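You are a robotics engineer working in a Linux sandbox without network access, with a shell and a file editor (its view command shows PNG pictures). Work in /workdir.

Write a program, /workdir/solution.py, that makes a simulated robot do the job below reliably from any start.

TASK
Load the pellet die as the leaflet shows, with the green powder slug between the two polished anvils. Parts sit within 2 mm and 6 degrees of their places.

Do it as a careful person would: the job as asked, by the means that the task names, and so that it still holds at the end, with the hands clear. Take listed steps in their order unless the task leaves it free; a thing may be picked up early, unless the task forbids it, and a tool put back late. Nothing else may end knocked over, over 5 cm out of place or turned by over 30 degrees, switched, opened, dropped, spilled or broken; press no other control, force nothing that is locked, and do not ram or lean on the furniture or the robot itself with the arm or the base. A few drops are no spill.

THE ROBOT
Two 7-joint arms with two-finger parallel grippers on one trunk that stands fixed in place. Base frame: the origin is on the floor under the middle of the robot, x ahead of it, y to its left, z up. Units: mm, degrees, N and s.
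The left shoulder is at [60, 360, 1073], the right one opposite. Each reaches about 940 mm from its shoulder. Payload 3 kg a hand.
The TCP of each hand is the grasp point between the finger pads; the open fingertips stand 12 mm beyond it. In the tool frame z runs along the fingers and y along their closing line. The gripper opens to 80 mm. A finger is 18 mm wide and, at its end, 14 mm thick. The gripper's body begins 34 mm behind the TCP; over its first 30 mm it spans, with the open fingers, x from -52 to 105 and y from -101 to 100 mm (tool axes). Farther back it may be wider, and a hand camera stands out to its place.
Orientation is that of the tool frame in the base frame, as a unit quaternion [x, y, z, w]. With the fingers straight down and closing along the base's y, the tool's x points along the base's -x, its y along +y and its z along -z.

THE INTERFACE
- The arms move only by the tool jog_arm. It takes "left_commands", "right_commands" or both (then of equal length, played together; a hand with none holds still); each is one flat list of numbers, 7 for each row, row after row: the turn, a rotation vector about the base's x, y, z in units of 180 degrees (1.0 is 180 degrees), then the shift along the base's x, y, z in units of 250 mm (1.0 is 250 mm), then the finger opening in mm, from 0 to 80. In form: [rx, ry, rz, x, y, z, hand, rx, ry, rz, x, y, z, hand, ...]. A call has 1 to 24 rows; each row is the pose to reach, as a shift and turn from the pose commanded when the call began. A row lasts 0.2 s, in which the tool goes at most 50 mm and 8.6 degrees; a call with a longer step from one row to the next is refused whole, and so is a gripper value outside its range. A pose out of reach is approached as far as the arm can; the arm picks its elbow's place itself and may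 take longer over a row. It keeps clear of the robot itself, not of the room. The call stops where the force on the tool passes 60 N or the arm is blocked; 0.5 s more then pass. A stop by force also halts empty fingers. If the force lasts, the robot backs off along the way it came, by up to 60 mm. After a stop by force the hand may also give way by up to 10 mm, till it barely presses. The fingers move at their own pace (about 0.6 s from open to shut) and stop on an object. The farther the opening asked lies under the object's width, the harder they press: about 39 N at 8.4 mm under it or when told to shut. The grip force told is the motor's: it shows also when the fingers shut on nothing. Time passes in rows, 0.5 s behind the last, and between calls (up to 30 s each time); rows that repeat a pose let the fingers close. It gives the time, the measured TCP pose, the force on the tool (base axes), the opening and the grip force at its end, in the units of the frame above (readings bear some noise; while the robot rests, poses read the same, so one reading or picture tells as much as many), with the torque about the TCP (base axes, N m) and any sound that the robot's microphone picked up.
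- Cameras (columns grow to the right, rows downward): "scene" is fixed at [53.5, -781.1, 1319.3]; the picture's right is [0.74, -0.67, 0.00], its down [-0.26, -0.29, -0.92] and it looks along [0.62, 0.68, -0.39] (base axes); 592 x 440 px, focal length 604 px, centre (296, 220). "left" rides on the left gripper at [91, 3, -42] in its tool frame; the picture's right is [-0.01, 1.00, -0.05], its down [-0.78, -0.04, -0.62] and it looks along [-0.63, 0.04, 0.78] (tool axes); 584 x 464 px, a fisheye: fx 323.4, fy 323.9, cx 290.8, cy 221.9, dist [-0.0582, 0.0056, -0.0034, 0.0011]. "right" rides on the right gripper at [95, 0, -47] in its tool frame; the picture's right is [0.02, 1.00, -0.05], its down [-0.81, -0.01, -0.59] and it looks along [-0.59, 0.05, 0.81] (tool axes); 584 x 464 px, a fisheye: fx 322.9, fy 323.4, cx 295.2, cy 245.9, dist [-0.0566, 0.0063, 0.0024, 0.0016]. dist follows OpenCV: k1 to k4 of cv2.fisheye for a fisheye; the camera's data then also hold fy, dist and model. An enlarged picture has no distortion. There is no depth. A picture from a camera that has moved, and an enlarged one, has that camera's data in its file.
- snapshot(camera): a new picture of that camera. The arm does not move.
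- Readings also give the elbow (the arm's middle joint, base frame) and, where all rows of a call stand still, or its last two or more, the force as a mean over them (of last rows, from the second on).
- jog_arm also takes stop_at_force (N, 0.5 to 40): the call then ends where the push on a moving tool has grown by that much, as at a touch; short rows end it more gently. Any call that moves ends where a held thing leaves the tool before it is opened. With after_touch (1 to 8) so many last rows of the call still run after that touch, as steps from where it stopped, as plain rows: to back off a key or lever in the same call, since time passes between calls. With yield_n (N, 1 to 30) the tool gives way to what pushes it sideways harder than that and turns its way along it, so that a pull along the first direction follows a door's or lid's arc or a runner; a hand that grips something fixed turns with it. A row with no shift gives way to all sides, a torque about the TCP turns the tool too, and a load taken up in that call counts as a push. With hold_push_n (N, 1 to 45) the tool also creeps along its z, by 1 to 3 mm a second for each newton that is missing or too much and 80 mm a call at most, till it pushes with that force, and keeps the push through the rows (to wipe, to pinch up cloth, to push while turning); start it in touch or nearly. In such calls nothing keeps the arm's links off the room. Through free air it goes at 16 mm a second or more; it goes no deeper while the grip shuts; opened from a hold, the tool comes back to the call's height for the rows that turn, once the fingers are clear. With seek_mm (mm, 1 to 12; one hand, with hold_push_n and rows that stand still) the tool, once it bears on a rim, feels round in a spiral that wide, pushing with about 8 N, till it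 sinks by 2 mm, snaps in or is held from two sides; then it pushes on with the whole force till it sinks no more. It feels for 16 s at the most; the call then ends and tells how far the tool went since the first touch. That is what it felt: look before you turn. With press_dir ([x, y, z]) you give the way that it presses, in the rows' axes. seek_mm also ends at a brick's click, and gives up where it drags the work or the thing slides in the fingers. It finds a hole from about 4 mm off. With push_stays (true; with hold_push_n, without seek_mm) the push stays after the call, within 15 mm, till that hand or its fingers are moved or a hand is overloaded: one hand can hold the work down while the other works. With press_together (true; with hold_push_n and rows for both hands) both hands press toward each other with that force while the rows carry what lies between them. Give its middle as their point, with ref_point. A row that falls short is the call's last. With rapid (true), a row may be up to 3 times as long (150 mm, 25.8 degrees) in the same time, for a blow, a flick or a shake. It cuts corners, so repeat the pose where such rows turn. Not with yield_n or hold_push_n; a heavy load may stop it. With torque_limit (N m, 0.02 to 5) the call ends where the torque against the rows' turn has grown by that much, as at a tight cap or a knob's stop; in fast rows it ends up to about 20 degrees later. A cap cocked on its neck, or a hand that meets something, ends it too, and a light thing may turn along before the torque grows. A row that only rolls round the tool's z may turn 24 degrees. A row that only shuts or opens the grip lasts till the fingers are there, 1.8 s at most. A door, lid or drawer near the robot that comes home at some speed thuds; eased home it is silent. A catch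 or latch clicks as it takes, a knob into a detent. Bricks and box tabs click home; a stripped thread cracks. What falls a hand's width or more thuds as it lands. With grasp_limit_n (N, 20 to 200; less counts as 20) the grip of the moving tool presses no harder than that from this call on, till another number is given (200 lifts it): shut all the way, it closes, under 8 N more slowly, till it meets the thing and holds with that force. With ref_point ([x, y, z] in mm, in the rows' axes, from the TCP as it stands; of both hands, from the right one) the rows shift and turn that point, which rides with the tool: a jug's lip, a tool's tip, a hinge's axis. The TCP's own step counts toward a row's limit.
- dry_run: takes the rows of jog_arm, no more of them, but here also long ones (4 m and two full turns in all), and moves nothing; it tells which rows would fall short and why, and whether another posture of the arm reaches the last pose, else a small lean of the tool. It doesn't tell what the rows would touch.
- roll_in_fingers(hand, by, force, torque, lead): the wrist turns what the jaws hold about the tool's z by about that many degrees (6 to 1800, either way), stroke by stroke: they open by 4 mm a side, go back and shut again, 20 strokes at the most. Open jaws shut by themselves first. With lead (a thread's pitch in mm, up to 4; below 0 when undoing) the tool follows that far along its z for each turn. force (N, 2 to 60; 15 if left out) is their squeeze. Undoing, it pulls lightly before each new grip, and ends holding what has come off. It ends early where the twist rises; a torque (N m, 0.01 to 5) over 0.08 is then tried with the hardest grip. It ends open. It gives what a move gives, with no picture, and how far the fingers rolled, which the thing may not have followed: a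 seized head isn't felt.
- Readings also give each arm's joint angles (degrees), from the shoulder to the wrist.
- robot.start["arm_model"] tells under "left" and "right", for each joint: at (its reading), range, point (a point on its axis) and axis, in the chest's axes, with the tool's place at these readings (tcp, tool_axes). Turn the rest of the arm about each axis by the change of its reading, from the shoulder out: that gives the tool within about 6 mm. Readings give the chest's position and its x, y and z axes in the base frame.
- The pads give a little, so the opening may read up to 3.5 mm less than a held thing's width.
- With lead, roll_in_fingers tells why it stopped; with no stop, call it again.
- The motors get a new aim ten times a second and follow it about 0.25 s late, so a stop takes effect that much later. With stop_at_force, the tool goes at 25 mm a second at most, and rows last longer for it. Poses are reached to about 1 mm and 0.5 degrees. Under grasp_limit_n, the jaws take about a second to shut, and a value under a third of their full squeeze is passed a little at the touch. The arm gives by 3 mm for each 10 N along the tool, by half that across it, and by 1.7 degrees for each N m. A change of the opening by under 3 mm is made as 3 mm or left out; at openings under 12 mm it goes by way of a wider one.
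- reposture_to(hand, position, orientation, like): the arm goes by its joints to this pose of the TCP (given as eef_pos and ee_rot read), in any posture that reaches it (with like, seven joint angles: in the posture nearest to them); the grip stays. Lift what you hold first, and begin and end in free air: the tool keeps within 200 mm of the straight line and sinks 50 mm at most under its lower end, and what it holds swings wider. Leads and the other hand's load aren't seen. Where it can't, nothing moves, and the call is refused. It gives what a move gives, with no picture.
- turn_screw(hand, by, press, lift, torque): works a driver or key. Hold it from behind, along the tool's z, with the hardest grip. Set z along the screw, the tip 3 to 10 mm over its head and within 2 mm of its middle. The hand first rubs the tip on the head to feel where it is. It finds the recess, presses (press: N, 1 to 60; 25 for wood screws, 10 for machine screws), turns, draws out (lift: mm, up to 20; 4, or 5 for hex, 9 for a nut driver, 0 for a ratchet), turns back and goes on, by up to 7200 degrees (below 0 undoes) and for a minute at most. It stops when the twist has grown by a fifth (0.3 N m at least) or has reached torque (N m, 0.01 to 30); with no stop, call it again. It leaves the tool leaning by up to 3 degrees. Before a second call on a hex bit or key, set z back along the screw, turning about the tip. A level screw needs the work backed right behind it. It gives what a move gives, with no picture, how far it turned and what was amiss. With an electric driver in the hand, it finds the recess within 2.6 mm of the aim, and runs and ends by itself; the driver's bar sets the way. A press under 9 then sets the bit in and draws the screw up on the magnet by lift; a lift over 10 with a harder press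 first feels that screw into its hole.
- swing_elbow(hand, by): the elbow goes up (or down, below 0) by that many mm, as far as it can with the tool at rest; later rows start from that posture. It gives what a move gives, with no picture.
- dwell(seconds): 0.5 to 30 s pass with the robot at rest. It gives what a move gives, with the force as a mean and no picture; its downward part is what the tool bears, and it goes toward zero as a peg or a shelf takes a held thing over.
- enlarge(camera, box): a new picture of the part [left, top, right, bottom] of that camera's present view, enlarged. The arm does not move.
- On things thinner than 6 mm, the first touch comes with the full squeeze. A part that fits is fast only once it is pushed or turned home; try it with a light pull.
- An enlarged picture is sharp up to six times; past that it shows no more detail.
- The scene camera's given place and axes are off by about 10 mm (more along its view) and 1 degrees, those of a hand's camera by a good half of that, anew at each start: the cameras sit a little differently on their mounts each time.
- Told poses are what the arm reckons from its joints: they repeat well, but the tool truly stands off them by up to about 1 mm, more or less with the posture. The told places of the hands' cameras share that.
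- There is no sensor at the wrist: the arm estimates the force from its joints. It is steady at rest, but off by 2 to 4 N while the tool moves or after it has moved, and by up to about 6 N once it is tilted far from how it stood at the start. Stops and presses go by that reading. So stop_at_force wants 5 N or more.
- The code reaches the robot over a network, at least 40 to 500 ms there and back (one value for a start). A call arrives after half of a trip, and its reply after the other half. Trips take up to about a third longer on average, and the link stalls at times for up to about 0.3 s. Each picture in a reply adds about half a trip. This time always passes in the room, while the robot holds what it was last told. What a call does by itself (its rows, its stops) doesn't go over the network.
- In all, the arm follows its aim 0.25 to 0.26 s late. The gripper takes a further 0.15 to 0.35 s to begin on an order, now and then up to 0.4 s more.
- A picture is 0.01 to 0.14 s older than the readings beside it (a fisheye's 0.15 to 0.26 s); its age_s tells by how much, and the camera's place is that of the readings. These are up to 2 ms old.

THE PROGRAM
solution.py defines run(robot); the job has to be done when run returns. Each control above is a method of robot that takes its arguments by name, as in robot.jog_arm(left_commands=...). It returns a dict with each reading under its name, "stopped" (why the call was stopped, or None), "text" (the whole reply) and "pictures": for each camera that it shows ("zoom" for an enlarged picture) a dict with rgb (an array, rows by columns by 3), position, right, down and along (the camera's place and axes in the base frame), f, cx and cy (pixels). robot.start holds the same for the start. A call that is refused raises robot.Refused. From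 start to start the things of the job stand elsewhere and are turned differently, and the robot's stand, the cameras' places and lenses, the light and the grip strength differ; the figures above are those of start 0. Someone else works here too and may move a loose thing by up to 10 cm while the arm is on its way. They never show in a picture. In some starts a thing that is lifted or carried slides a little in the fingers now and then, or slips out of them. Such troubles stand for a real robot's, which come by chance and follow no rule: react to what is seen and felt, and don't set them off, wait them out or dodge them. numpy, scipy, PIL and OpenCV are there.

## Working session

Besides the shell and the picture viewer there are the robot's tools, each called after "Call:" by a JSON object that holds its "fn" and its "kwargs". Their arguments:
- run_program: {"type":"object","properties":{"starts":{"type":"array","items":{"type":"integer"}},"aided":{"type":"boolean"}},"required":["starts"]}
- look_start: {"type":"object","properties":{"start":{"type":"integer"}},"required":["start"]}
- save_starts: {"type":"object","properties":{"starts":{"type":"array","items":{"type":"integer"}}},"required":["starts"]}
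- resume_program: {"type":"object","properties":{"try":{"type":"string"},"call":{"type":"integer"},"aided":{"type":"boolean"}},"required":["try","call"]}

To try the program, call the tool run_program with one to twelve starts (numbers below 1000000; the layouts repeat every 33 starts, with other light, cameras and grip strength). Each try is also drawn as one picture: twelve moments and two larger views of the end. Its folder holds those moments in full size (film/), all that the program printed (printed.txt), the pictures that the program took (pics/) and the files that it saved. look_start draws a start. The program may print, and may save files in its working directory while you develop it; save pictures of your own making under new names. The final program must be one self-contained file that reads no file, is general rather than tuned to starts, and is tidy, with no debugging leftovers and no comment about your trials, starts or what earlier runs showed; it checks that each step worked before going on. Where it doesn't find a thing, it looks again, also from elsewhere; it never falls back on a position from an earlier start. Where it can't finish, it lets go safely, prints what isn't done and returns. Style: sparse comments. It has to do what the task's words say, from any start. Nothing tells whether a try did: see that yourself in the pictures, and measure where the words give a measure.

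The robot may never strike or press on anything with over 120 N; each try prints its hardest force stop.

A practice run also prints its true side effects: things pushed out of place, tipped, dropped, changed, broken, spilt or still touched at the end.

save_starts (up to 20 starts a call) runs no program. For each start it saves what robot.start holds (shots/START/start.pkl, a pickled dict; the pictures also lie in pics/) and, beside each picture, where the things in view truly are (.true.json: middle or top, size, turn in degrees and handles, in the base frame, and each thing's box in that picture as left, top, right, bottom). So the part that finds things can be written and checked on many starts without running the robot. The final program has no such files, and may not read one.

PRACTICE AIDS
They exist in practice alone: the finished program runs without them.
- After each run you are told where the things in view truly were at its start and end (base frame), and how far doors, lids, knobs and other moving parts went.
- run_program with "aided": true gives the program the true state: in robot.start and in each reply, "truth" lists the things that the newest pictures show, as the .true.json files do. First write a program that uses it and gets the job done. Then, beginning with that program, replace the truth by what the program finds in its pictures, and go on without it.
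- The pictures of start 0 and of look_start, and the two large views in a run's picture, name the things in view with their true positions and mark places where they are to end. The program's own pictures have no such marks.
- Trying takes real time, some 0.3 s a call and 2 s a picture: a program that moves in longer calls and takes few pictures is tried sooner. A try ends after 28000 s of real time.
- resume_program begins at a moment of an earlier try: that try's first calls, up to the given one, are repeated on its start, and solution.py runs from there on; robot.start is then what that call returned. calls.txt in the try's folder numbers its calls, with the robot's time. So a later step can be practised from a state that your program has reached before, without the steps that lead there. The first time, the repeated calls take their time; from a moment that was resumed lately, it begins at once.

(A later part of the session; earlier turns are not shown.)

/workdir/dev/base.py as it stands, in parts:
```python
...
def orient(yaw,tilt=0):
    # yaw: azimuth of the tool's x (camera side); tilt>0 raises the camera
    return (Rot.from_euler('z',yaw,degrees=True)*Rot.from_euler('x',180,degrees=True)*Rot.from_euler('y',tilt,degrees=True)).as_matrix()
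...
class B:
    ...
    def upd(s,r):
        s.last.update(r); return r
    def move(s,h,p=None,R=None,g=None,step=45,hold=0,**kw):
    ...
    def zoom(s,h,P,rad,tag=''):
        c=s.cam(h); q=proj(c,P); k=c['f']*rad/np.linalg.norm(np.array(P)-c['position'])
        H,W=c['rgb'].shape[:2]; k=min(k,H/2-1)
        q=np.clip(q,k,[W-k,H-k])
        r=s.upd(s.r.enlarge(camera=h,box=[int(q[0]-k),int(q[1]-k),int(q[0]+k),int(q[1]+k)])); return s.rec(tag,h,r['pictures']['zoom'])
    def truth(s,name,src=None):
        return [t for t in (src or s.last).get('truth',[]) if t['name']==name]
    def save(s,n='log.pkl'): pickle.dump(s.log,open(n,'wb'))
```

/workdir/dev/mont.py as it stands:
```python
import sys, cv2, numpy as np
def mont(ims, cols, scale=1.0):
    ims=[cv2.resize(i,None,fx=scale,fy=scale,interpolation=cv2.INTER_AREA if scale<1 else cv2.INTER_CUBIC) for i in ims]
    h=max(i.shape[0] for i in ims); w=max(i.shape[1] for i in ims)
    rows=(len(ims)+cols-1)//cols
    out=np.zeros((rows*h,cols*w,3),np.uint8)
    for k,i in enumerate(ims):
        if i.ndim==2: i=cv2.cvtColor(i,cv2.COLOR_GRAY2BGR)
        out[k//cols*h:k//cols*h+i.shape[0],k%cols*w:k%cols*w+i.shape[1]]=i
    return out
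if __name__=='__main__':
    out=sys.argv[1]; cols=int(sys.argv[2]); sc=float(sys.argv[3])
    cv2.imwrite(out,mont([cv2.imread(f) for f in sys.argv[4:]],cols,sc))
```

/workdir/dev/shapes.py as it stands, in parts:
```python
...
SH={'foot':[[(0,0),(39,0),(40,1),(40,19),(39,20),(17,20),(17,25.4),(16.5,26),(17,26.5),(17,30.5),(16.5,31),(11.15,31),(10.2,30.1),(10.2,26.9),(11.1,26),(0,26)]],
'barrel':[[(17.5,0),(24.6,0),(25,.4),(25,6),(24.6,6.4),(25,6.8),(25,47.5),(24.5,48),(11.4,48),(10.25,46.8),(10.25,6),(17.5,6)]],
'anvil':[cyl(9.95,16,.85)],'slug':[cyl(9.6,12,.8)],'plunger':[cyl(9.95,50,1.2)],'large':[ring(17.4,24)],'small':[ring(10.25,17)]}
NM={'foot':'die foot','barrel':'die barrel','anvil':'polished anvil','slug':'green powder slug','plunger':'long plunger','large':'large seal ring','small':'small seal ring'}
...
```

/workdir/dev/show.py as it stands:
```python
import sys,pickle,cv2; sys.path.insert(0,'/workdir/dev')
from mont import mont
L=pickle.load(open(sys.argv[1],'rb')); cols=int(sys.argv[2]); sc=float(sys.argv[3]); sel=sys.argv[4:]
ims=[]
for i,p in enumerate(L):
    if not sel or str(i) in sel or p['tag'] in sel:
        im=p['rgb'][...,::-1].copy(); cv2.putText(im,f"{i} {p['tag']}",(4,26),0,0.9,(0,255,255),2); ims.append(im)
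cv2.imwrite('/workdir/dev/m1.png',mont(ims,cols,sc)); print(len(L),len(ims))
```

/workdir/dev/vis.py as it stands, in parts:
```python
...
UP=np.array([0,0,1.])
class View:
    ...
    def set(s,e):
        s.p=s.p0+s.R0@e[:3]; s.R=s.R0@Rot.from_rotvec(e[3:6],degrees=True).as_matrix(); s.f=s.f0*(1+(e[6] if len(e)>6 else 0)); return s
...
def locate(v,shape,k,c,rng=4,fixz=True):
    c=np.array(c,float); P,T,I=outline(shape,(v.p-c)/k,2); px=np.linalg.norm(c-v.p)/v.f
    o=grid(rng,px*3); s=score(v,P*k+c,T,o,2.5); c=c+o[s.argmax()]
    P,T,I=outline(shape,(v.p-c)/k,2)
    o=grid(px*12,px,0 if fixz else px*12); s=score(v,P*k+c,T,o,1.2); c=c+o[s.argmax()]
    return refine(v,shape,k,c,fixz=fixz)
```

View /workdir/dev/m1.png

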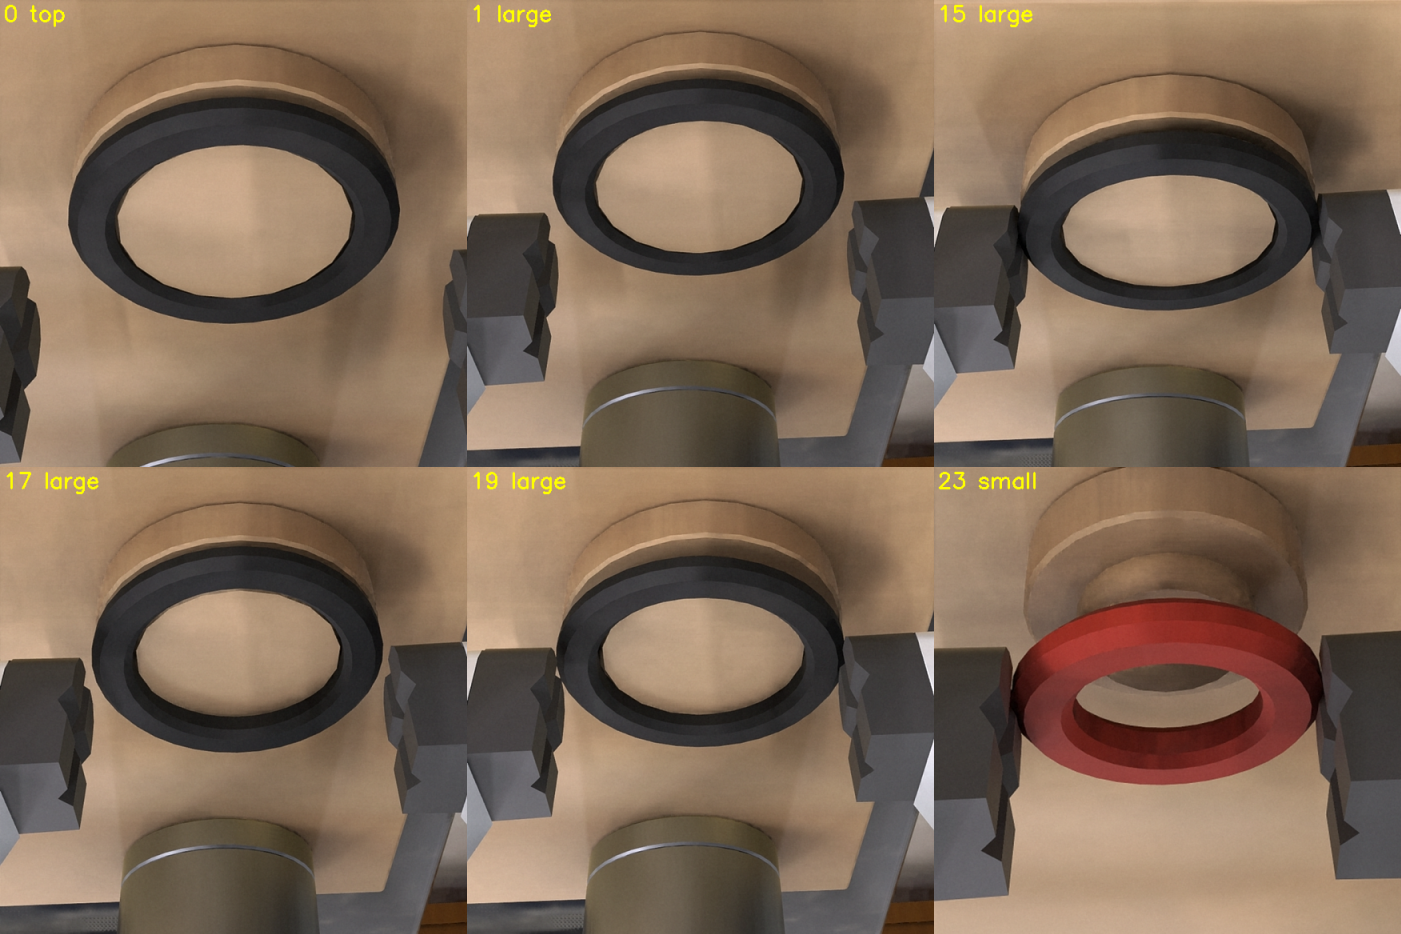

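View /workdir/start0/pics/000_left.png

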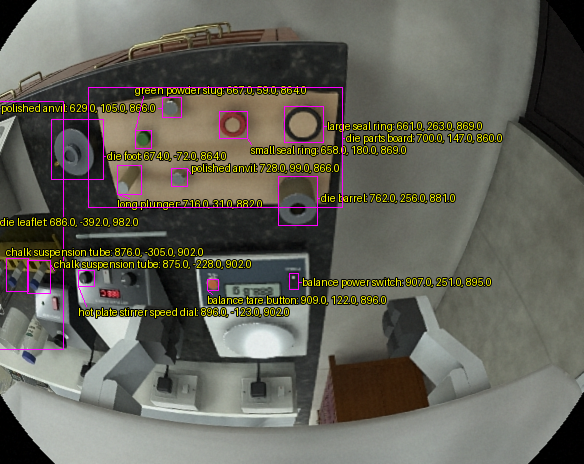

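View /workdir/start0/pics/000_scene.png

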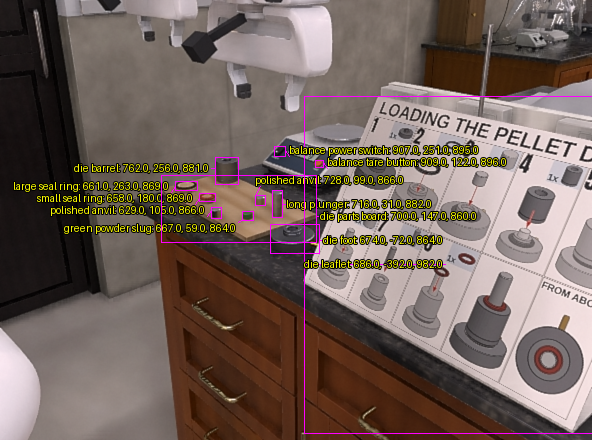

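```bash
cd /workdir && python - <<'E'
import pickle
L=pickle.load(open('runs/010_start0/log.pkl','rb'))
for i,p in enumerate(L):
    print(i,p['tag'],p['state']['time_s'],[(t['name'][:9],t['centre'],t.get('tilt'),t.get('turn')) for t in p['state'].get('truth',[]) if 'ring' in t['name'] or 'board' in t['name']])
print(L[0]['state']['truth'])
E
cat > dev/exp3.py <<'E'
np.set_printoptions(precision=2,suppress=True,linewidth=170)
def run(robot):
    b=B(robot)
    try: go(b,robot)
    finally: b.save()
def go(b,robot):
    h='left'; k=.95; e=np.array([-4.18,2.9,-15.13,.04,.4,-.46]); zb=858.9
    b.mount[h]=(b.mount[h][0]+b.mount[h][1]@e[:3],b.mount[h][1]@Rot.from_rotvec(e[3:],degrees=True).as_matrix())
    cmd=b.p(h).copy()
    def rows(P,g=None,tw=None,**kw):
        nonlocal cmd
        if g is not None: b.grip[h]=g
        R=[]
        for i,p in enumerate(P): R+=[0,0,0 if tw is None else tw[i]/180]+list((np.array(p)-cmd)/250)+[b.grip[h]]
        r=b.upd(robot.jog_arm(left_commands=[float(x) for x in R],**kw)); cmd=np.array(P[-1],float)
        if r['stopped']: cmd=b.p(h); print('STOP',r['stopped'])
        return r
    def line(p,n,hold=0,**kw): return rows([cmd+(np.array(p)-cmd)*min(i,n)/n for i in range(1,n+1+hold)],**kw)
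    b.move('right',[350,-450,1200])
    line([660,200,960],8); print('err',b.p(h)-cmd)
    for ax in range(3):
        o=cmd.copy(); out=[]
        for d in [.3,.6,.9,1.2,1.5,1.8,1.5,1.2,.9,.6,.3,0,-.3,-.6,0]:
            line(o+np.eye(3)[ax]*d,1); out.append(np.r_[d,b.p(h)-o])
        print(np.array(out).T)
    rng=np.random.default_rng(0)
    for mode in range(3):
        out=[]
        for i in range(6):
            t=np.array([660,200,960])+rng.uniform(-15,15,3); line(t,3); e0=b.p(h)-cmd
            if mode==0: line(t,1,4)
            if mode==1: rows([t+a*np.array([1,1,1])*s for a in(2,1.4,1,.6,.3) for s in (1,1,-1,-1)]+[t])
            if mode==2: rows([t+2*(1-j/22)*np.array([np.cos(j*1.3),np.sin(j*1.3),np.sin(j*1.9)]) for j in range(23)])
            out.append(np.r_[e0,b.p(h)-cmd])
        print('mode',mode); print(np.array(out))
    def tr(n): return [(t['name'][:9],t['centre'],t['tilt'],t.get('turn')) for nn in (NM[n],'die parts board') for t in b.truth(nn)]
    C={}
    def attempt(n,tip,dx,g,amp,R=orient(180,0)):
        if n not in C: C[n]=np.array(b.truth(NM[n],robot.start)[0]['centre']); C[n][2]=zb+8*k
        c=C[n]; r=max(r for r,z in SH[n][0])*k; off=UP*(12+tip)+R[:,0]*dx
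        line(c+off+UP*12,4,1,g=round(2*r+8))
        v=View(b.zoom(h,c+UP*2,r*1.3,'top')).set(e); c,sc=locate(v,SH[n],k,c,3); C[n]=c; t0=tr(n)
        line(c+off+UP*1,3,1)
        for i in range(8):
            er=b.p(h)-c-off
            if abs(er).max()<.3: break
            line(cmd-er*.6,1,1)
        r1=line(cmd,4,g=g); p0=cmd.copy()
        tw=[amp*(1-abs((j*8/amp+1)%4-2)) for j in range(1,25)]
        r2=rows([p0+UP*.2*j for j in range(1,25)],tw=tw); w2=(r2['left_grip_width'],r2['left_finger_force'],b.p(h)[2]-r1['left_eef_pos'][2])
        line(cmd+UP*4,4,1)
        b.zoom(h,c+UP*6,r*1.4,n); up=tr(n)[0][1][2]
        print(n,'tip',tip,'dx',dx,'g',g,'amp',amp,'c',c,i,er,'|',r1['left_grip_width'],r1['left_finger_force'],'->',w2,b.last['left_grip_width'],b.last['left_finger_force'],'\n    ',t0,'\n    ',tr(n),'UP' if up>873 else '')
        if up>870: line(cmd+UP*(870.5-up),8,1)
        line(cmd,3,g=round(2*r+8)); line(cmd+UP*10,2)
        a=Rot.from_matrix(R@b.R(h).T).as_rotvec(degrees=True)[2]
        if abs(a)>1: rows([cmd]*6,tw=[a*j/6 for j in range(1,7)])
    for dx,g,amp in ((0,45,24),(0,45,48),(0,44,24),(0,44,48),(0,43,24)): attempt('large',1.0,dx,g,amp)
    for dx,g,amp in ((0,31,24),(0,30,24),(0,29,24)): attempt('small',1.0,dx,g,amp)
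E
cat dev/base.py dev/vis.py dev/shapes.py dev/exp3.py > solution.py
```

```text
0 top 6.3 [('large sea', [661.0, 263.0, 869.0], 0, None), ('small sea', [658.0, 180.0, 869.0], 0, None), ('die parts', [700.0, 147.0, 860.0], 0, None)]
1 large 18.2 [('large sea', [662.0, 262.0, 869.0], 0, None), ('small sea', [659.0, 179.0, 869.0], 0, None), ('die parts', [701.0, 146.0, 860.0], 0, None)]
2 top 21.1 [('large sea', [662.0, 262.0, 869.0], 0, None), ('small sea', [659.0, 179.0, 869.0], 0, None), ('die parts', [701.0, 146.0, 860.0], 0, None)]
3 large 31.9 [('large sea', [662.0, 262.0, 869.0], 0, None), ('small sea', [659.0, 178.0, 869.0], 0, None), ('die parts', [701.0, 145.0, 860.0], 0, None)]
4 top 34.7 [('large sea', [662.0, 262.0, 869.0], 0, None), ('small sea', [659.0, 178.0, 869.0], 0, None), ('die parts', [701.0, 145.0, 860.0], 0, None)]
5 large 46.0 [('large sea', [662.0, 262.0, 869.0], 0, None), ('small sea', [659.0, 178.0, 869.0], 0, None), ('die parts', [701.0, 145.0, 860.0], 0, None)]
6 top 48.8 [('large sea', [662.0, 262.0, 869.0], 0, None), ('small sea', [659.0, 178.0, 869.0], 0, None), ('die parts', [701.0, 145.0, 860.0], 0, None)]
7 large 60.1 [('large sea', [662.0, 262.0, 869.0], 0, None), ('small sea', [659.0, 178.0, 869.0], 0, None), ('die parts', [701.0, 145.0, 860.0], 0, None)]
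8 top 63.0 [('large sea', [662.0, 262.0, 869.0], 0, None), ('small sea', [659.0, 178.0, 869.0], 0, None), ('die parts', [701.0, 145.0, 860.0], 0, None)]
9 large 72.5 [('large sea', [662.0, 262.0, 869.0], 0, None), ('small sea', [659.0, 178.0, 869.0], 0, None), ('die parts', [701.0, 145.0, 860.0], 0, None)]
10 top 75.4 [('large sea', [662.0, 262.0, 869.0], 0, None), ('small sea', [659.0, 178.0, 869.0], 0, None), ('die parts', [701.0, 145.0, 860.0], 0, None)]
11 large 96.5 [('large sea', [662.0, 262.0, 869.0], 0, None), ('small sea', [659.0, 178.0, 869.0], 0, None), ('die parts', [701.0, 146.0, 860.0], 0, None)]
12 top 99.5 [('large sea', [662.0, 262.0, 869.0], 0, None), ('small sea', [659.0, 178.0, 869.0], 0, None), ('die parts', [701.0, 146.0, 860.0], 0, None)]
13 large 122.2 [('large sea', [662.0, 262.0, 869.0], 0, None), ('small sea', [659.0, 178.0, 869.0], 0, None), ('die parts', [701.0, 145.0, 860.0], 0, None)]
14 top 124.9 [('large sea', [662.0, 262.0, 869.0], 0, None), ('small sea', [659.0, 178.0, 869.0], 0, None), ('die parts', [701.0, 145.0, 860.0], 0, None)]
15 large 140.8 [('large sea', [662.0, 261.0, 877.0], 3, None), ('small sea', [660.0, 178.0, 876.0], 3, None), ('die parts', [701.0, 145.0, 864.0], 3, None)]
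16 top 146.0 [('large sea', [662.0, 262.0, 870.0], 0, None), ('small sea', [659.0, 178.0, 869.0], 0, None), ('die parts', [701.0, 145.0, 860.0], 0, None)]
17 large 163.1 [('large sea', [662.0, 262.0, 870.0], 4, None), ('small sea', [660.0, 178.0, 869.0], 0, None), ('die parts', [702.0, 145.0, 860.0], 0, None)]
18 top 166.0 [('large sea', [662.0, 262.0, 870.0], 4, None), ('small sea', [660.0, 178.0, 869.0], 0, None), ('die parts', [702.0, 145.0, 860.0], 0, None)]
19 large 184.5 [('large sea', [663.0, 261.0, 871.0], 1, None), ('small sea', [660.0, 178.0, 869.0], 0, None), ('die parts', [702.0, 145.0, 860.0], 0, None)]
20 top 190.1 [('large sea', [663.0, 261.0, 871.0], 1, None), ('small sea', [660.0, 178.0, 869.0], 0, None), ('die parts', [702.0, 145.0, 860.0], 0, None)]
21 small 202.7 [('large sea', [663.0, 261.0, 871.0], 2, None), ('small sea', [660.0, 178.0, 870.0], 5, None), ('die parts', [702.0, 145.0, 860.0], 0, None)]
22 top 205.7 [('large sea', [663.0, 261.0, 871.0], 2, None), ('small sea', [660.0, 178.0, 870.0], 5, None), ('die parts', [702.0, 145.0, 860.0], 0, None)]
23 small 224.2 [('large sea', [663.0, 261.0, 871.0], 2, None), ('small sea', [660.0, 178.0, 877.0], 5, None), ('die parts', [702.0, 145.0, 860.0], 0, None)]
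24 top 229.8 [('large sea', [663.0, 261.0, 871.0], 2, None), ('small sea', [660.0, 178.0, 870.0], 5, None), ('die parts', [702.0, 145.0, 860.0], 0, None)]
25 small 246.6 [('large sea', [662.0, 260.0, 871.0], 1, None), ('small sea', [660.0, 177.0, 870.0], 5, None), ('die parts', [702.0, 144.0, 860.0], 0, None)]
26 top 249.4 [('large sea', [662.0, 260.0, 871.0], 1, None), ('small sea', [660.0, 177.0, 870.0], 5, None), ('die parts', [702.0, 144.0, 860.0], 0, None)]
27 small 255.4 [('large sea', [662.0, 260.0, 871.0], 0, None), ('small sea', [660.0, 176.0, 871.0], 4, None), ('die parts', [702.0, 144.0, 860.0], 0, None)]
28 top 260.7 [('large sea', [662.0, 260.0, 871.0], 0, None), ('small sea', [660.0, 176.0, 870.0], 4, None), ('die parts', [702.0, 144.0, 860.0], 0, None)]
29 small 265.5 [('large sea', [662.0, 260.0, 871.0], 1, None), ('small sea', [660.0, 176.0, 872.0], 3, None), ('die parts', [702.0, 143.0, 860.0], 0, None)]
30 top 270.8 [('large sea', [662.0, 260.0, 871.0], 1, None), ('small sea', [660.0, 176.0, 869.0], 0, None), ('die parts', [702.0, 143.0, 860.0], 0, None)]
31 small 281.6 [('large sea', [662.0, 260.0, 871.0], 0, None), ('small sea', [660.0, 176.0, 869.0], 0, None), ('die parts', [702.0, 143.0, 860.0], 0, None)]
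32 top 284.5 [('large sea', [662.0, 260.0, 871.0], 0, None), ('small sea', [660.0, 176.0, 869.0], 0, None), ('die parts', [702.0, 143.0, 860.0], 0, None)]
33 small 290.5 [('large sea', [662.0, 260.0, 871.0], 0, None), ('small sea', [660.0, 176.0, 869.0], 0, None), ('die parts', [702.0, 143.0, 860.0], 0, None)]
34 top 293.3 [('large sea', [662.0, 260.0, 871.0], 0, None), ('small sea', [660.0, 176.0, 869.0], 0, None), ('die parts', [702.0, 143.0, 860.0], 0, None)]
35 small 299.4 [('large sea', [662.0, 260.0, 871.0], 0, None), ('small sea', [660.0, 176.0, 869.0], 0, None), ('die parts', [702.0, 143.0, 860.0], 0, None)]
[{'name': 'die foot', 'centre': [674.0, -72.0, 864.0], 'size': [76.0, 93.0, 30.0], 'yaw': -161.0, 'tilt': 0, 'foot_top_z': [849.0, 879.0]}, {'name': 'large seal ring', 'centre': [661.0, 263.0, 869.0], 'size': [46.0, 46.0, 5.0], 'yaw': -4.0, 'tilt': 0, 'foot_top_z': [867.0, 871.0]}, {'name': 'polished anvil', 'centre': [629.0, 105.0, 866.0], 'size': [19.0, 19.0, 15.0], 'yaw': -113.0, 'tilt': 0, 'foot_top_z': [859.0, 874.0]}, {'name': 'die barrel', 'centre': [762.0, 256.0, 881.0], 'size': [48.0, 48.0, 46.0], 'yaw': 99.0, 'tilt': 0, 'foot_top_z': [859.0, 904.0]}, {'name': 'green powder slug', 'centre': [667.0, 59.0, 864.0], 'size': [18.0, 18.0, 11.0], 'yaw': -169.0, 'tilt': 0, 'foot_top_z': [859.0, 870.0]}, {'name': 'polished anvil', 'centre': [728.0, 99.0, 866.0], 'size': [19.0, 19.0, 15.0], 'yaw': -60.0, 'tilt': 0, 'foot_top_z': [859.0, 874.0]}, {'name': 'long plunger', 'centre': [716.0, 31.0, 882.0], 'size': [19.0, 19.0, 48.0], 'yaw': -51.0, 'tilt': 0, 'foot_top_z': [859.0, 906.0]}, {'name': 'small seal ring', 'centre': [658.0, 180.0, 869.0], 'size': [32.0, 32.0, 5.0], 'yaw': -7.0, 'tilt': 0, 'foot_top_z': [866.0, 871.0]}, {'name': 'die parts board', 'centre':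 [700.0, 147.0, 860.0], 'size': [314.0, 162.0, 21.0], 'yaw': -92.0, 'tilt': 0, 'foot_top_z': [849.0, 870.0]}, {'name': 'balance power switch', 'centre': [907.0, 251.0, 895.0], 'handles': [[905.0, 251.0, 898.0]], 'moves': 'turns', 'axis': [0.01, -1.0, 0.0], 'pivot': [907.0, 251.0, 895.0], 'now': -7.0, 'shut_open': [-7.0, 7.0]}, {'name': 'balance tare button', 'centre': [909.0, 122.0, 896.0], 'handles': [[908.0, 122.0, 898.0]], 'moves': 'slides', 'axis': [0.54, 0.0, -0.84], 'now': -0.0, 'shut_open': [0.0, 3.0]}, {'name': 'main bench first top drawer', 'centre': [773.0, 40.0, 677.0], 'handles': [[555.0, 38.0, 700.0]], 'moves': 'slides', 'axis': [-1.0, -0.01, 0.0], 'now': 0.0, 'shut_open': [0.0, 370.0]}, {'name': 'glass rod', 'centre': [839.0, -45.0, 853.0], 'size': [189.0, 7.0, 7.0], 'yaw': -90.0, 'tilt': 0, 'foot_top_z': [849.0, 856.0]}, {'name': 'balance', 'centre': [1002.0, 186.0, 883.0], 'size': [183.0, 251.0, 68.0], 'yaw': -90.0, 'tilt': 0, 'foot_top_z': [849.0, 917.0]}, {'name': 'hot plate stirrer heat dial', 'centre': [895.0, -26.0, 902.0], 'handles': [[892.0, -26.0, 906.0]], 'moves': 'turns', 'axis': [0.64, 0.0, -0.77], 'pivot': [902.0, -26.0, 894.0], 'now': 200.2, 'shut_open': [0.0, 240.0]}, {'name': 'balance pan', 'centre': [1041.0, 187.0, 927.0], 'moves': 'slides', 'axis': [0.0, 0.0, -1.0], 'now': -0.0, 'shut_open': [-1.0, 6.0]}]
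```

Call:
{"fn": "run_program", "kwargs": {"starts": [0], "aided": true}}

```text
start 0: the program ran to its end; ended at 302 s after 200 calls; force stops 0; side effects: the hand isn't clear of die collar; picture: runs/011_start0/film.png
truly, at the start (base frame, mm): die foot middle [674.0, -72.0, 864.0], turned -161.0 degrees; large seal ring middle [661.0, 263.0, 869.0], turned -4.0 degrees; polished anvil middle [629.0, 105.0, 866.0], turned -113.0 degrees; die barrel middle [762.0, 256.0, 881.0], turned 99.0 degrees; green powder slug middle [667.0, 59.0, 864.0], turned -169.0 degrees; polished anvil middle [728.0, 99.0, 866.0], turned -60.0 degrees; long plunger middle [716.0, 31.0, 882.0], turned -51.0 degrees; small seal ring middle [658.0, 180.0, 869.0], turned -7.0 degrees; die leaflet middle [686.0, -392.0, 982.0], turned -90.0 degrees; die parts board middle [700.0, 147.0, 860.0], turned -92.0 degrees; balance power switch middle [907.0, 251.0, 895.0], turned to -7.0 degrees (shut -7.0, open 7.0); balance tare button middle [909.0, 122.0, 896.0], slid to -0.0 (shut 0.0, open 3.0); chalk suspension tube middle [875.0, -228.0, 902.0], turned -90.0 degrees; chalk suspension tube middle [876.0, -305.0, 902.0], turned -90.0 degrees; hot plate stirrer speed dial middle [896.0, -123.0, 902.0], turned to 101.3 degrees (shut 0.0, open 240.0)
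truly, at the end (base frame, mm): die foot middle [674.0, -72.0, 864.0], turned -161.0 degrees; large seal ring middle [667.0, 261.0, 869.0], turned -3.0 degrees; polished anvil middle [633.0, 104.0, 866.0], turned -114.0 degrees; die barrel middle [767.0, 254.0, 881.0], turned 98.0 degrees; green powder slug middle [671.0, 57.0, 864.0], turned -169.0 degrees; polished anvil middle [732.0, 97.0, 866.0], turned -60.0 degrees; long plunger middle [719.0, 28.0, 882.0], turned -52.0 degrees; small seal ring middle [663.0, 174.0, 871.0], turned 10.0 degrees; die parts board middle [705.0, 144.0, 860.0], turned -93.0 degrees; balance tare button middle [909.0, 122.0, 896.0], slid to -0.0 (shut 0.0, open 3.0); balance power switch middle [907.0, 251.0, 895.0], turned to -7.0 degrees (shut -7.0, open 7.0); main bench first top drawer middle [773.0, 40.0, 677.0], slid to 0.0 (shut 0.0, open 370.0); glass rod middle [839.0, -45.0, 853.0], turned -90.0 degrees; hot plate stirrer heat dial middle [895.0, -26.0, 902.0], turned to 200.2 degrees (shut 0.0, open 240.0); hot plate stirrer power switch middle [896.0, -74.0, 895.0], turned to -7.0 degrees (shut -7.0, open 7.0); balance middle [1002.0, 186.0, 883.0], turned -90.0 degrees
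truly, parts that move: balance power switch turns from -7 (shut) to 7 (open) degrees: -7 at the start, -7 to -7 on the way, -7 at the end; balance tare button slides from 0 (shut) to 3 (open) mm: -0 at the start, -0 to -0 on the way, -0 at the end; hot plate stirrer speed dial turns from 0 (shut) to 240 (open) degrees: 101.3 at the start, 101.3 to 101.3 on the way, 101.3 at the end; hot plate stirrer heat dial turns from 0 (shut) to 240 (open) degrees: 200.2 at the start, 200.2 to 200.2 on the way, 200.2 at the end; main bench first top drawer slides from 0 (shut) to 370 (open) mm: 0 at the start, 0 to 0 on the way, 0 at the end; hot plate stirrer power switch turns from -7 (shut) to 7 (open) degrees: -7 at the start, -7 to -7 on the way, -7 at the end; balance pan slides from -1 (shut) to 6 (open) mm: -0 at the start, -0 to -0 on the way, -0 at the end
s', [701.0, 145.0, 860.0], 0, None)] 
     [('large sea', [663.0, 262.0, 869.0], 0, None), ('die parts', [702.0, 145.0, 860.0], 0, None)] 
STOP stopped in row 7 (left hand): the held thing left the tool; the commanded pose is now the measured one
large tip 1.0 dx 0 g 44 amp 48 c [662.67 261.29 866.5 ] 5 [ 0.23 -0.09 -0.1 ] | 45.4 4.8 -> (44.2, 1.0, np.float64(1.0)) 44.2 0.2 
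     [('large sea', [663.0, 262.0, 869.0], 0, None), ('die parts', [702.0, 145.0, 860.0], 0, None)] 
     [('large sea', [663.0, 261.0, 869.0], 0, None), ('die parts', [702.0, 145.0, 860.0], 0, None)] 
STOP stopped in row 16 (left hand): the held thing left the tool; the commanded pose is now the measured one
large tip 1.0 dx 0 g 43 amp 24 c [662.22 260.36 866.5 ] 3 [-0.22  0.14  0.2 ] | 45.1 8.0 -> (42.9, 0.0, np.float64(3.8999999999999773)) 42.9 0.1 
     [('large sea', [663.0, 261.0, 869.0], 0, None), ('die parts', [702.0, 145.0, 860.0], 0, None)] 
     [('large sea', [667.0, 262.0, 869.0], 0, None), ('die parts', [705.0, 145.0, 860.0], 0, None)] 
STOP stopped in row 15 (left hand): the held thing left the tool; the commanded pose is now the measured one
small tip 1.0 dx 0 g 31 amp 24 c [662.1  178.03 866.5 ] 7 [ 0.7  -0.33 -0.6 ] | 32.0 3.7 -> (31.0, 0.0, np.float64(2.8999999999999773)) 31.0 0.1 
     [('small sea', [663.0, 178.0, 869.0], 0, None), ('die parts', [705.0, 145.0, 860.0], 0, None)] 
     [('small sea', [664.0, 178.0, 869.0], 0, None), ('die parts', [706.0, 145.0, 860.0], 0, None)] 
STOP stopped in row 24 (left hand): the held thing left the tool; the commanded pose is now the measured one
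small tip 1.0 dx 0 g 30 amp 24 c [663.35 177.36 866.5 ] 7 [-0.25 -0.26 -0.1 ] | 32.0 7.0 -> (30.1, 0.0, np.float64(4.600000000000023)) 30.1 0.0 
     [('small sea', [664.0, 178.0, 869.0], 0, None), ('die parts', [706.0, 145.0, 860.0], 0, None)] 
     [('small sea', [663.0, 177.0, 870.0], 6, None), ('die parts', [705.0, 144.0, 860.0], 0, None)] 
STOP stopped in row 5 (left hand): the held thing left the tool; the commanded pose is now the measured one
STOP stopped in row 4 (left hand): the held thing left the tool; the commanded pose is now the measured one
small tip 1.0 dx 0 g 29 amp 24 c [663.2  175.92 866.5 ] 1 [-0.1   0.28  0.2 ] | 31.4 9.1 -> (29.1, 0.9, np.float64(1.5)) 29.1 0.0 
     [('small sea', [663.0, 177.0, 870.0], 6, None), ('die parts', [705.0, 144.0, 860.0], 0, None)] 
     [('small sea', [664.0, 175.0, 871.0], 12, None), ('die parts', [705.0, 144.0, 860.0], 0, None)]
```

```bash
cd /workdir && head -48 runs/011_start0/printed.txt; python - <<'E'
import pickle
L=pickle.load(open('runs/011_start0/log.pkl','rb'))
for i,p in enumerate(L):
    print(i,p['tag'],p['state']['time_s'],[(t['name'][:9],t['centre'],t.get('tilt'),t.get('yaw')) for t in p['state'].get('truth',[]) if 'ring' in t['name'] or 'board' in t['name']])
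E
python dev/show.py runs/011_start0/log.pkl 4 0.6 0 1 3 5 9 11 13 15
```

```text
err [-0.2 -0.4 -0.1]
[[ 0.3  0.6  0.9  1.2  1.5  1.8  1.5  1.2  0.9  0.6  0.3  0.  -0.3 -0.6  0. ]
 [-0.1  0.5  1.1  1.1  1.1  1.1  1.1  1.1  1.1  1.1  0.4 -0.3 -0.3 -0.3 -0.3]
 [-0.2  0.8 -0.2 -0.2 -0.2 -0.2 -0.2 -0.2 -0.2 -0.2  0.7 -0.1  0.   0.  -0.1]
 [-0.1 -0.1 -0.2 -0.1 -0.1 -0.1 -0.1 -0.1 -0.1 -0.1  0.1  0.  -0.1 -0.1 -0.1]]
[[ 0.3  0.6  0.9  1.2  1.5  1.8  1.5  1.2  0.9  0.6  0.3  0.  -0.3 -0.6  0. ]
 [-0.3  0.6  0.6 -0.4 -0.4 -0.4 -0.4 -0.4 -0.4  0.5  0.5  0.   0.   0.   0. ]
 [ 0.   0.6  0.6  1.1  1.   1.1  1.   1.1  1.1  0.6  0.6 -0.1 -0.1 -0.1 -0.1]
 [-0.1 -0.1 -0.1  0.2  0.   0.1  0.1  0.1  0.1 -0.1  0.1  0.   0.   0.   0. ]]
[[ 0.3  0.6  0.9  1.2  1.5  1.8  1.5  1.2  0.9  0.6  0.3  0.  -0.3 -0.6  0. ]
 [ 0.  -0.3 -0.3 -0.3 -0.2 -0.3 -0.3 -0.2 -0.3 -0.3 -0.3 -0.4 -0.4 -0.4 -0.4]
 [-0.1 -0.2 -0.2 -0.2 -0.3 -0.3 -0.3 -0.3 -0.3 -0.3 -0.3 -0.3 -0.3 -0.3 -0.3]
 [ 0.   1.   0.9  0.9  2.   1.9  1.9  0.8  0.9  0.9  0.9 -0.1  0.   0.   0. ]]
mode 0
[[-0.11  0.11 -0.23 -0.11  0.11 -0.13]
 [-0.3   0.2  -0.48 -0.1  -0.1  -0.48]
 [-0.1  -0.08  0.09 -0.2   0.02  0.19]
 [-0.05  0.02  0.12 -0.15 -0.08  0.12]
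 [-0.42 -0.01  0.11 -0.42 -0.01 -0.09]
 [-0.37  0.3  -0.14 -0.37  0.   -0.24]]
mode 1
[[ 0.01 -0.48 -0.05 -0.49 -0.28  0.45]
 [-0.43  0.08 -0.12 -0.53 -0.32 -0.02]
 [-0.06 -0.41  0.48 -0.26 -0.21  0.18]
 [-0.53  0.03  0.69 -0.03  0.63  0.19]
 [ 0.05  0.03  0.15 -0.05  0.03  0.05]
 [-0.24  0.24  0.19  0.16  0.34  0.69]]
mode 2
[[ 0.12 -0.18  0.18 -0.08  0.02  0.58]
 [-0.53  0.05  0.44  0.07  0.75  0.44]
 [ 0.07  0.56  0.15 -0.13  0.26  0.45]
 [-0.21  0.19  0.    0.29 -0.61  0.5 ]
 [-0.22 -0.08 -0.61 -0.42  0.22 -0.31]
 [ 0.22  0.11 -0.06 -0.28  0.01  0.24]]
large tip 1.0 dx 0 g 45 amp 24 c [661.08 262.46 866.5 ] 6 [ 0.12  0.24 -0.2 ] | 45.4 2.4 -> (45.1, 0.0, np.float64(4.800000000000068)) 45.1 0.1 
     [('large sea', [661.0, 263.0, 869.0], 0, None), ('die parts', [700.0, 147.0, 860.0], 0, None)] 
     [('large sea', [661.0, 262.0, 869.0], 0, None), ('die parts', [700.0, 146.0, 860.0], 0, None)] 
large tip 1.0 dx 0 g 45 amp 48 c [660.66 261.83 866.5 ] 7 [-0.86  0.07  0.1 ] | 45.4 2.1 -> (45.1, 0.1, np.float64(4.5)) 45.1 0.1 
     [('large sea', [661.0, 262.0, 869.0], 0, None), ('die parts', [700.0, 146.0, 860.0], 0, None)] 
     [('large sea', [662.0, 262.0, 869.0], 0, None), ('die parts', [701.0, 145.0, 860.0], 0, None)] 
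STOP stopped in row 16 (left hand): the held thing left the tool; the commanded pose is now the measured one
large tip 1.0 dx 0 g 44 amp 24 c [662.08 261.37 866.5 ] 1 [-0.08  0.03  0.  ] | 45.4 5.1 -> (44.2, 0.5, np.float64(3.8999999999999773)) 44.2 0.0 
     [('large sea', [662.0, 262.0, 869.0], 0, None), ('die parts', [701.0, 145.0, 860.0], 0, None)] 
     [('large sea', [663.0, 262.0, 869.0], 0, None), ('die parts', [702.0, 145.0, 860.0], 0, None)] 
STOP stopped in row 7 (left hand): the held thing left the tool; the commanded pose is now the measured one
large tip 1.0 dx 0 g 44 amp 48 c [662.67 261.29 866.5 ] 5 [ 0.23 -0.09 -0.1 ] | 45.4 4.8 -> (44.2, 1.0, np.float64(1.0)) 44.2 0.2 
     [('large sea', [663.0, 262.0, 869.0], 0, None), ('die parts', [702.0, 145.0, 860.0], 0, None)] 
     [('large sea', [663.0, 261.0, 869.0], 0, None), ('die parts', [702.0, 145.0, 860.0], 0, None)] 
0 top 140.0 [('large sea', [661.0, 263.0, 869.0], 0, -4.0), ('small sea', [658.0, 180.0, 869.0], 0, -7.0), ('die parts', [700.0, 147.0, 860.0], 0, -92.0)]
1 large 157.3 [('large sea', [661.0, 262.0, 869.0], 0, -2.0), ('small sea', [658.0, 179.0, 869.0], 0, -5.0), ('die parts', [700.0, 146.0, 860.0], 0, -92.0)]
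2 top 161.8 [('large sea', [661.0, 262.0, 869.0], 0, -2.0), ('small sea', [658.0, 179.0, 869.0], 0, -5.0), ('die parts', [700.0, 146.0, 860.0], 0, -92.0)]
3 large 181.1 [('large sea', [662.0, 262.0, 869.0], 0, -2.0), ('small sea', [659.0, 178.0, 869.0], 0, -5.0), ('die parts', [701.0, 145.0, 860.0], 0, -92.0)]
4 top 185.6 [('large sea', [662.0, 262.0, 869.0], 0, -2.0), ('small sea', [659.0, 178.0, 869.0], 0, -5.0), ('die parts', [701.0, 145.0, 860.0], 0, -92.0)]
5 large 195.5 [('large sea', [663.0, 262.0, 869.0], 0, -2.0), ('small sea', [660.0, 178.0, 869.0], 0, -5.0), ('die parts', [702.0, 145.0, 860.0], 0, -92.0)]
6 top 201.9 [('large sea', [663.0, 262.0, 869.0], 0, -2.0), ('small sea', [660.0, 178.0, 869.0], 0, -5.0), ('die parts', [702.0, 145.0, 860.0], 0, -92.0)]
7 large 214.7 [('large sea', [663.0, 261.0, 869.0], 0, -2.0), ('small sea', [660.0, 177.0, 869.0], 0, -5.0), ('die parts', [702.0, 145.0, 860.0], 0, -92.0)]
8 top 221.2 [('large sea', [663.0, 261.0, 869.0], 0, -2.0), ('small sea', [660.0, 177.0, 869.0], 0, -5.0), ('die parts', [702.0, 145.0, 860.0], 0, -92.0)]
9 large 234.0 [('large sea', [667.0, 262.0, 869.0], 0, -2.0), ('small sea', [663.0, 178.0, 869.0], 0, -6.0), ('die parts', [705.0, 145.0, 860.0], 0, -93.0)]
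10 top 240.6 [('large sea', [667.0, 262.0, 869.0], 0, -2.0), ('small sea', [663.0, 178.0, 869.0], 0, -6.0), ('die parts', [705.0, 145.0, 860.0], 0, -93.0)]
11 small 258.0 [('large sea', [668.0, 262.0, 869.0], 0, -2.0), ('small sea', [664.0, 178.0, 869.0], 0, 0.0), ('die parts', [706.0, 145.0, 860.0], 0, -92.0)]
12 top 264.6 [('large sea', [668.0, 262.0, 869.0], 0, -2.0), ('small sea', [664.0, 178.0, 869.0], 0, 0.0), ('die parts', [706.0, 145.0, 860.0], 0, -92.0)]
13 small 282.6 [('large sea', [667.0, 261.0, 869.0], 0, -3.0), ('small sea', [663.0, 177.0, 870.0], 6, 4.0), ('die parts', [705.0, 144.0, 860.0], 0, -93.0)]
14 top 287.2 [('large sea', [667.0, 261.0, 869.0], 0, -3.0), ('small sea', [663.0, 177.0, 870.0], 6, 4.0), ('die parts', [705.0, 144.0, 860.0], 0, -93.0)]
15 small 294.8 [('large sea', [667.0, 261.0, 869.0], 0, -3.0), ('small sea', [664.0, 175.0, 871.0], 12, 18.0), ('die parts', [705.0, 144.0, 860.0], 0, -93.0)]
16 8
```

View /workdir/dev/m1.png

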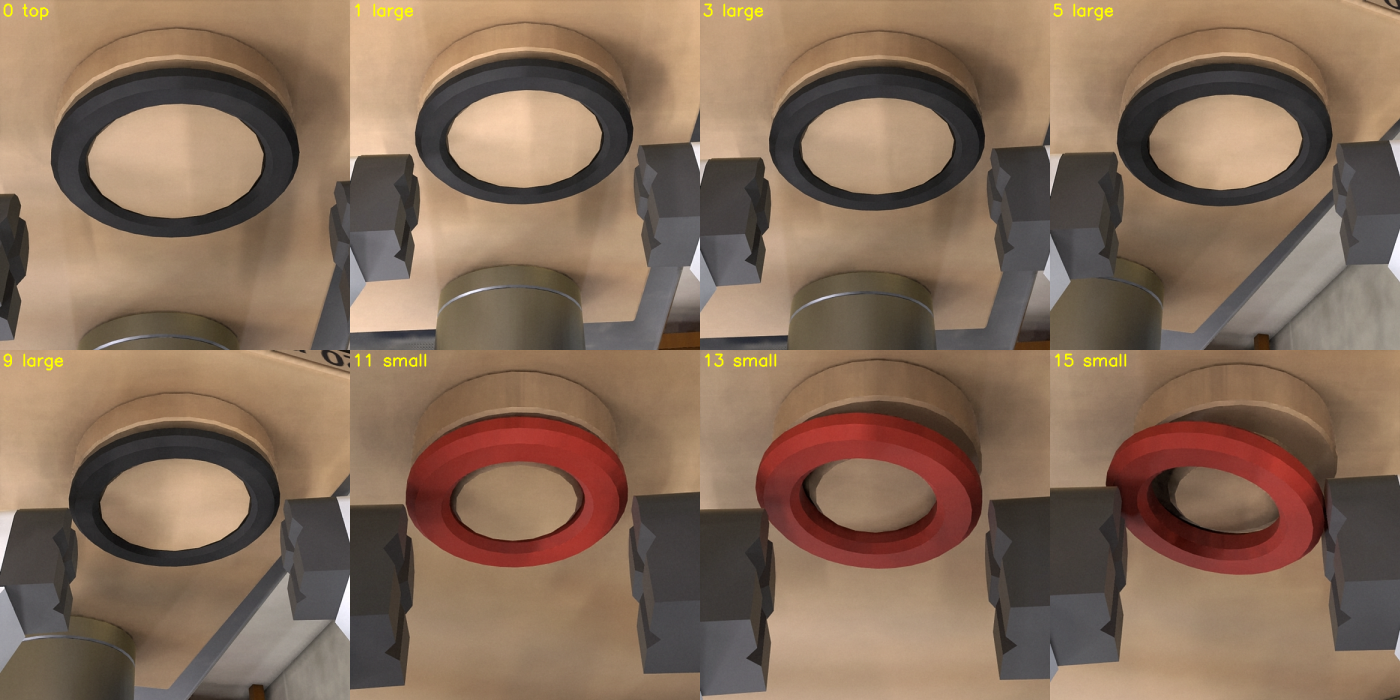

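```bash
cd /workdir && cat > dev/t4.py <<'E'
import sys,pickle; sys.path.insert(0,'dev')
from vis import *; from mont import mont
exec(open('dev/shapes.py').read())
np.set_printoptions(precision=2,suppress=True,linewidth=150)
L=pickle.load(open('runs/010_start0/log.pkl','rb'))
e=np.array([-4.18,2.9,-15.13,.04,.4,-.46]); k=.95
ims=[]
for i in (19,23):
    im=L[i]['rgb'].astype(float)/255; im=(im**.6*255).astype(np.uint8)[...,::-1]
    ims.append(im[:420])
cv2.imwrite('dev/m1.png',mont(ims,1,2.2))
E
python dev/t4.py
```

```text
(no output)
```

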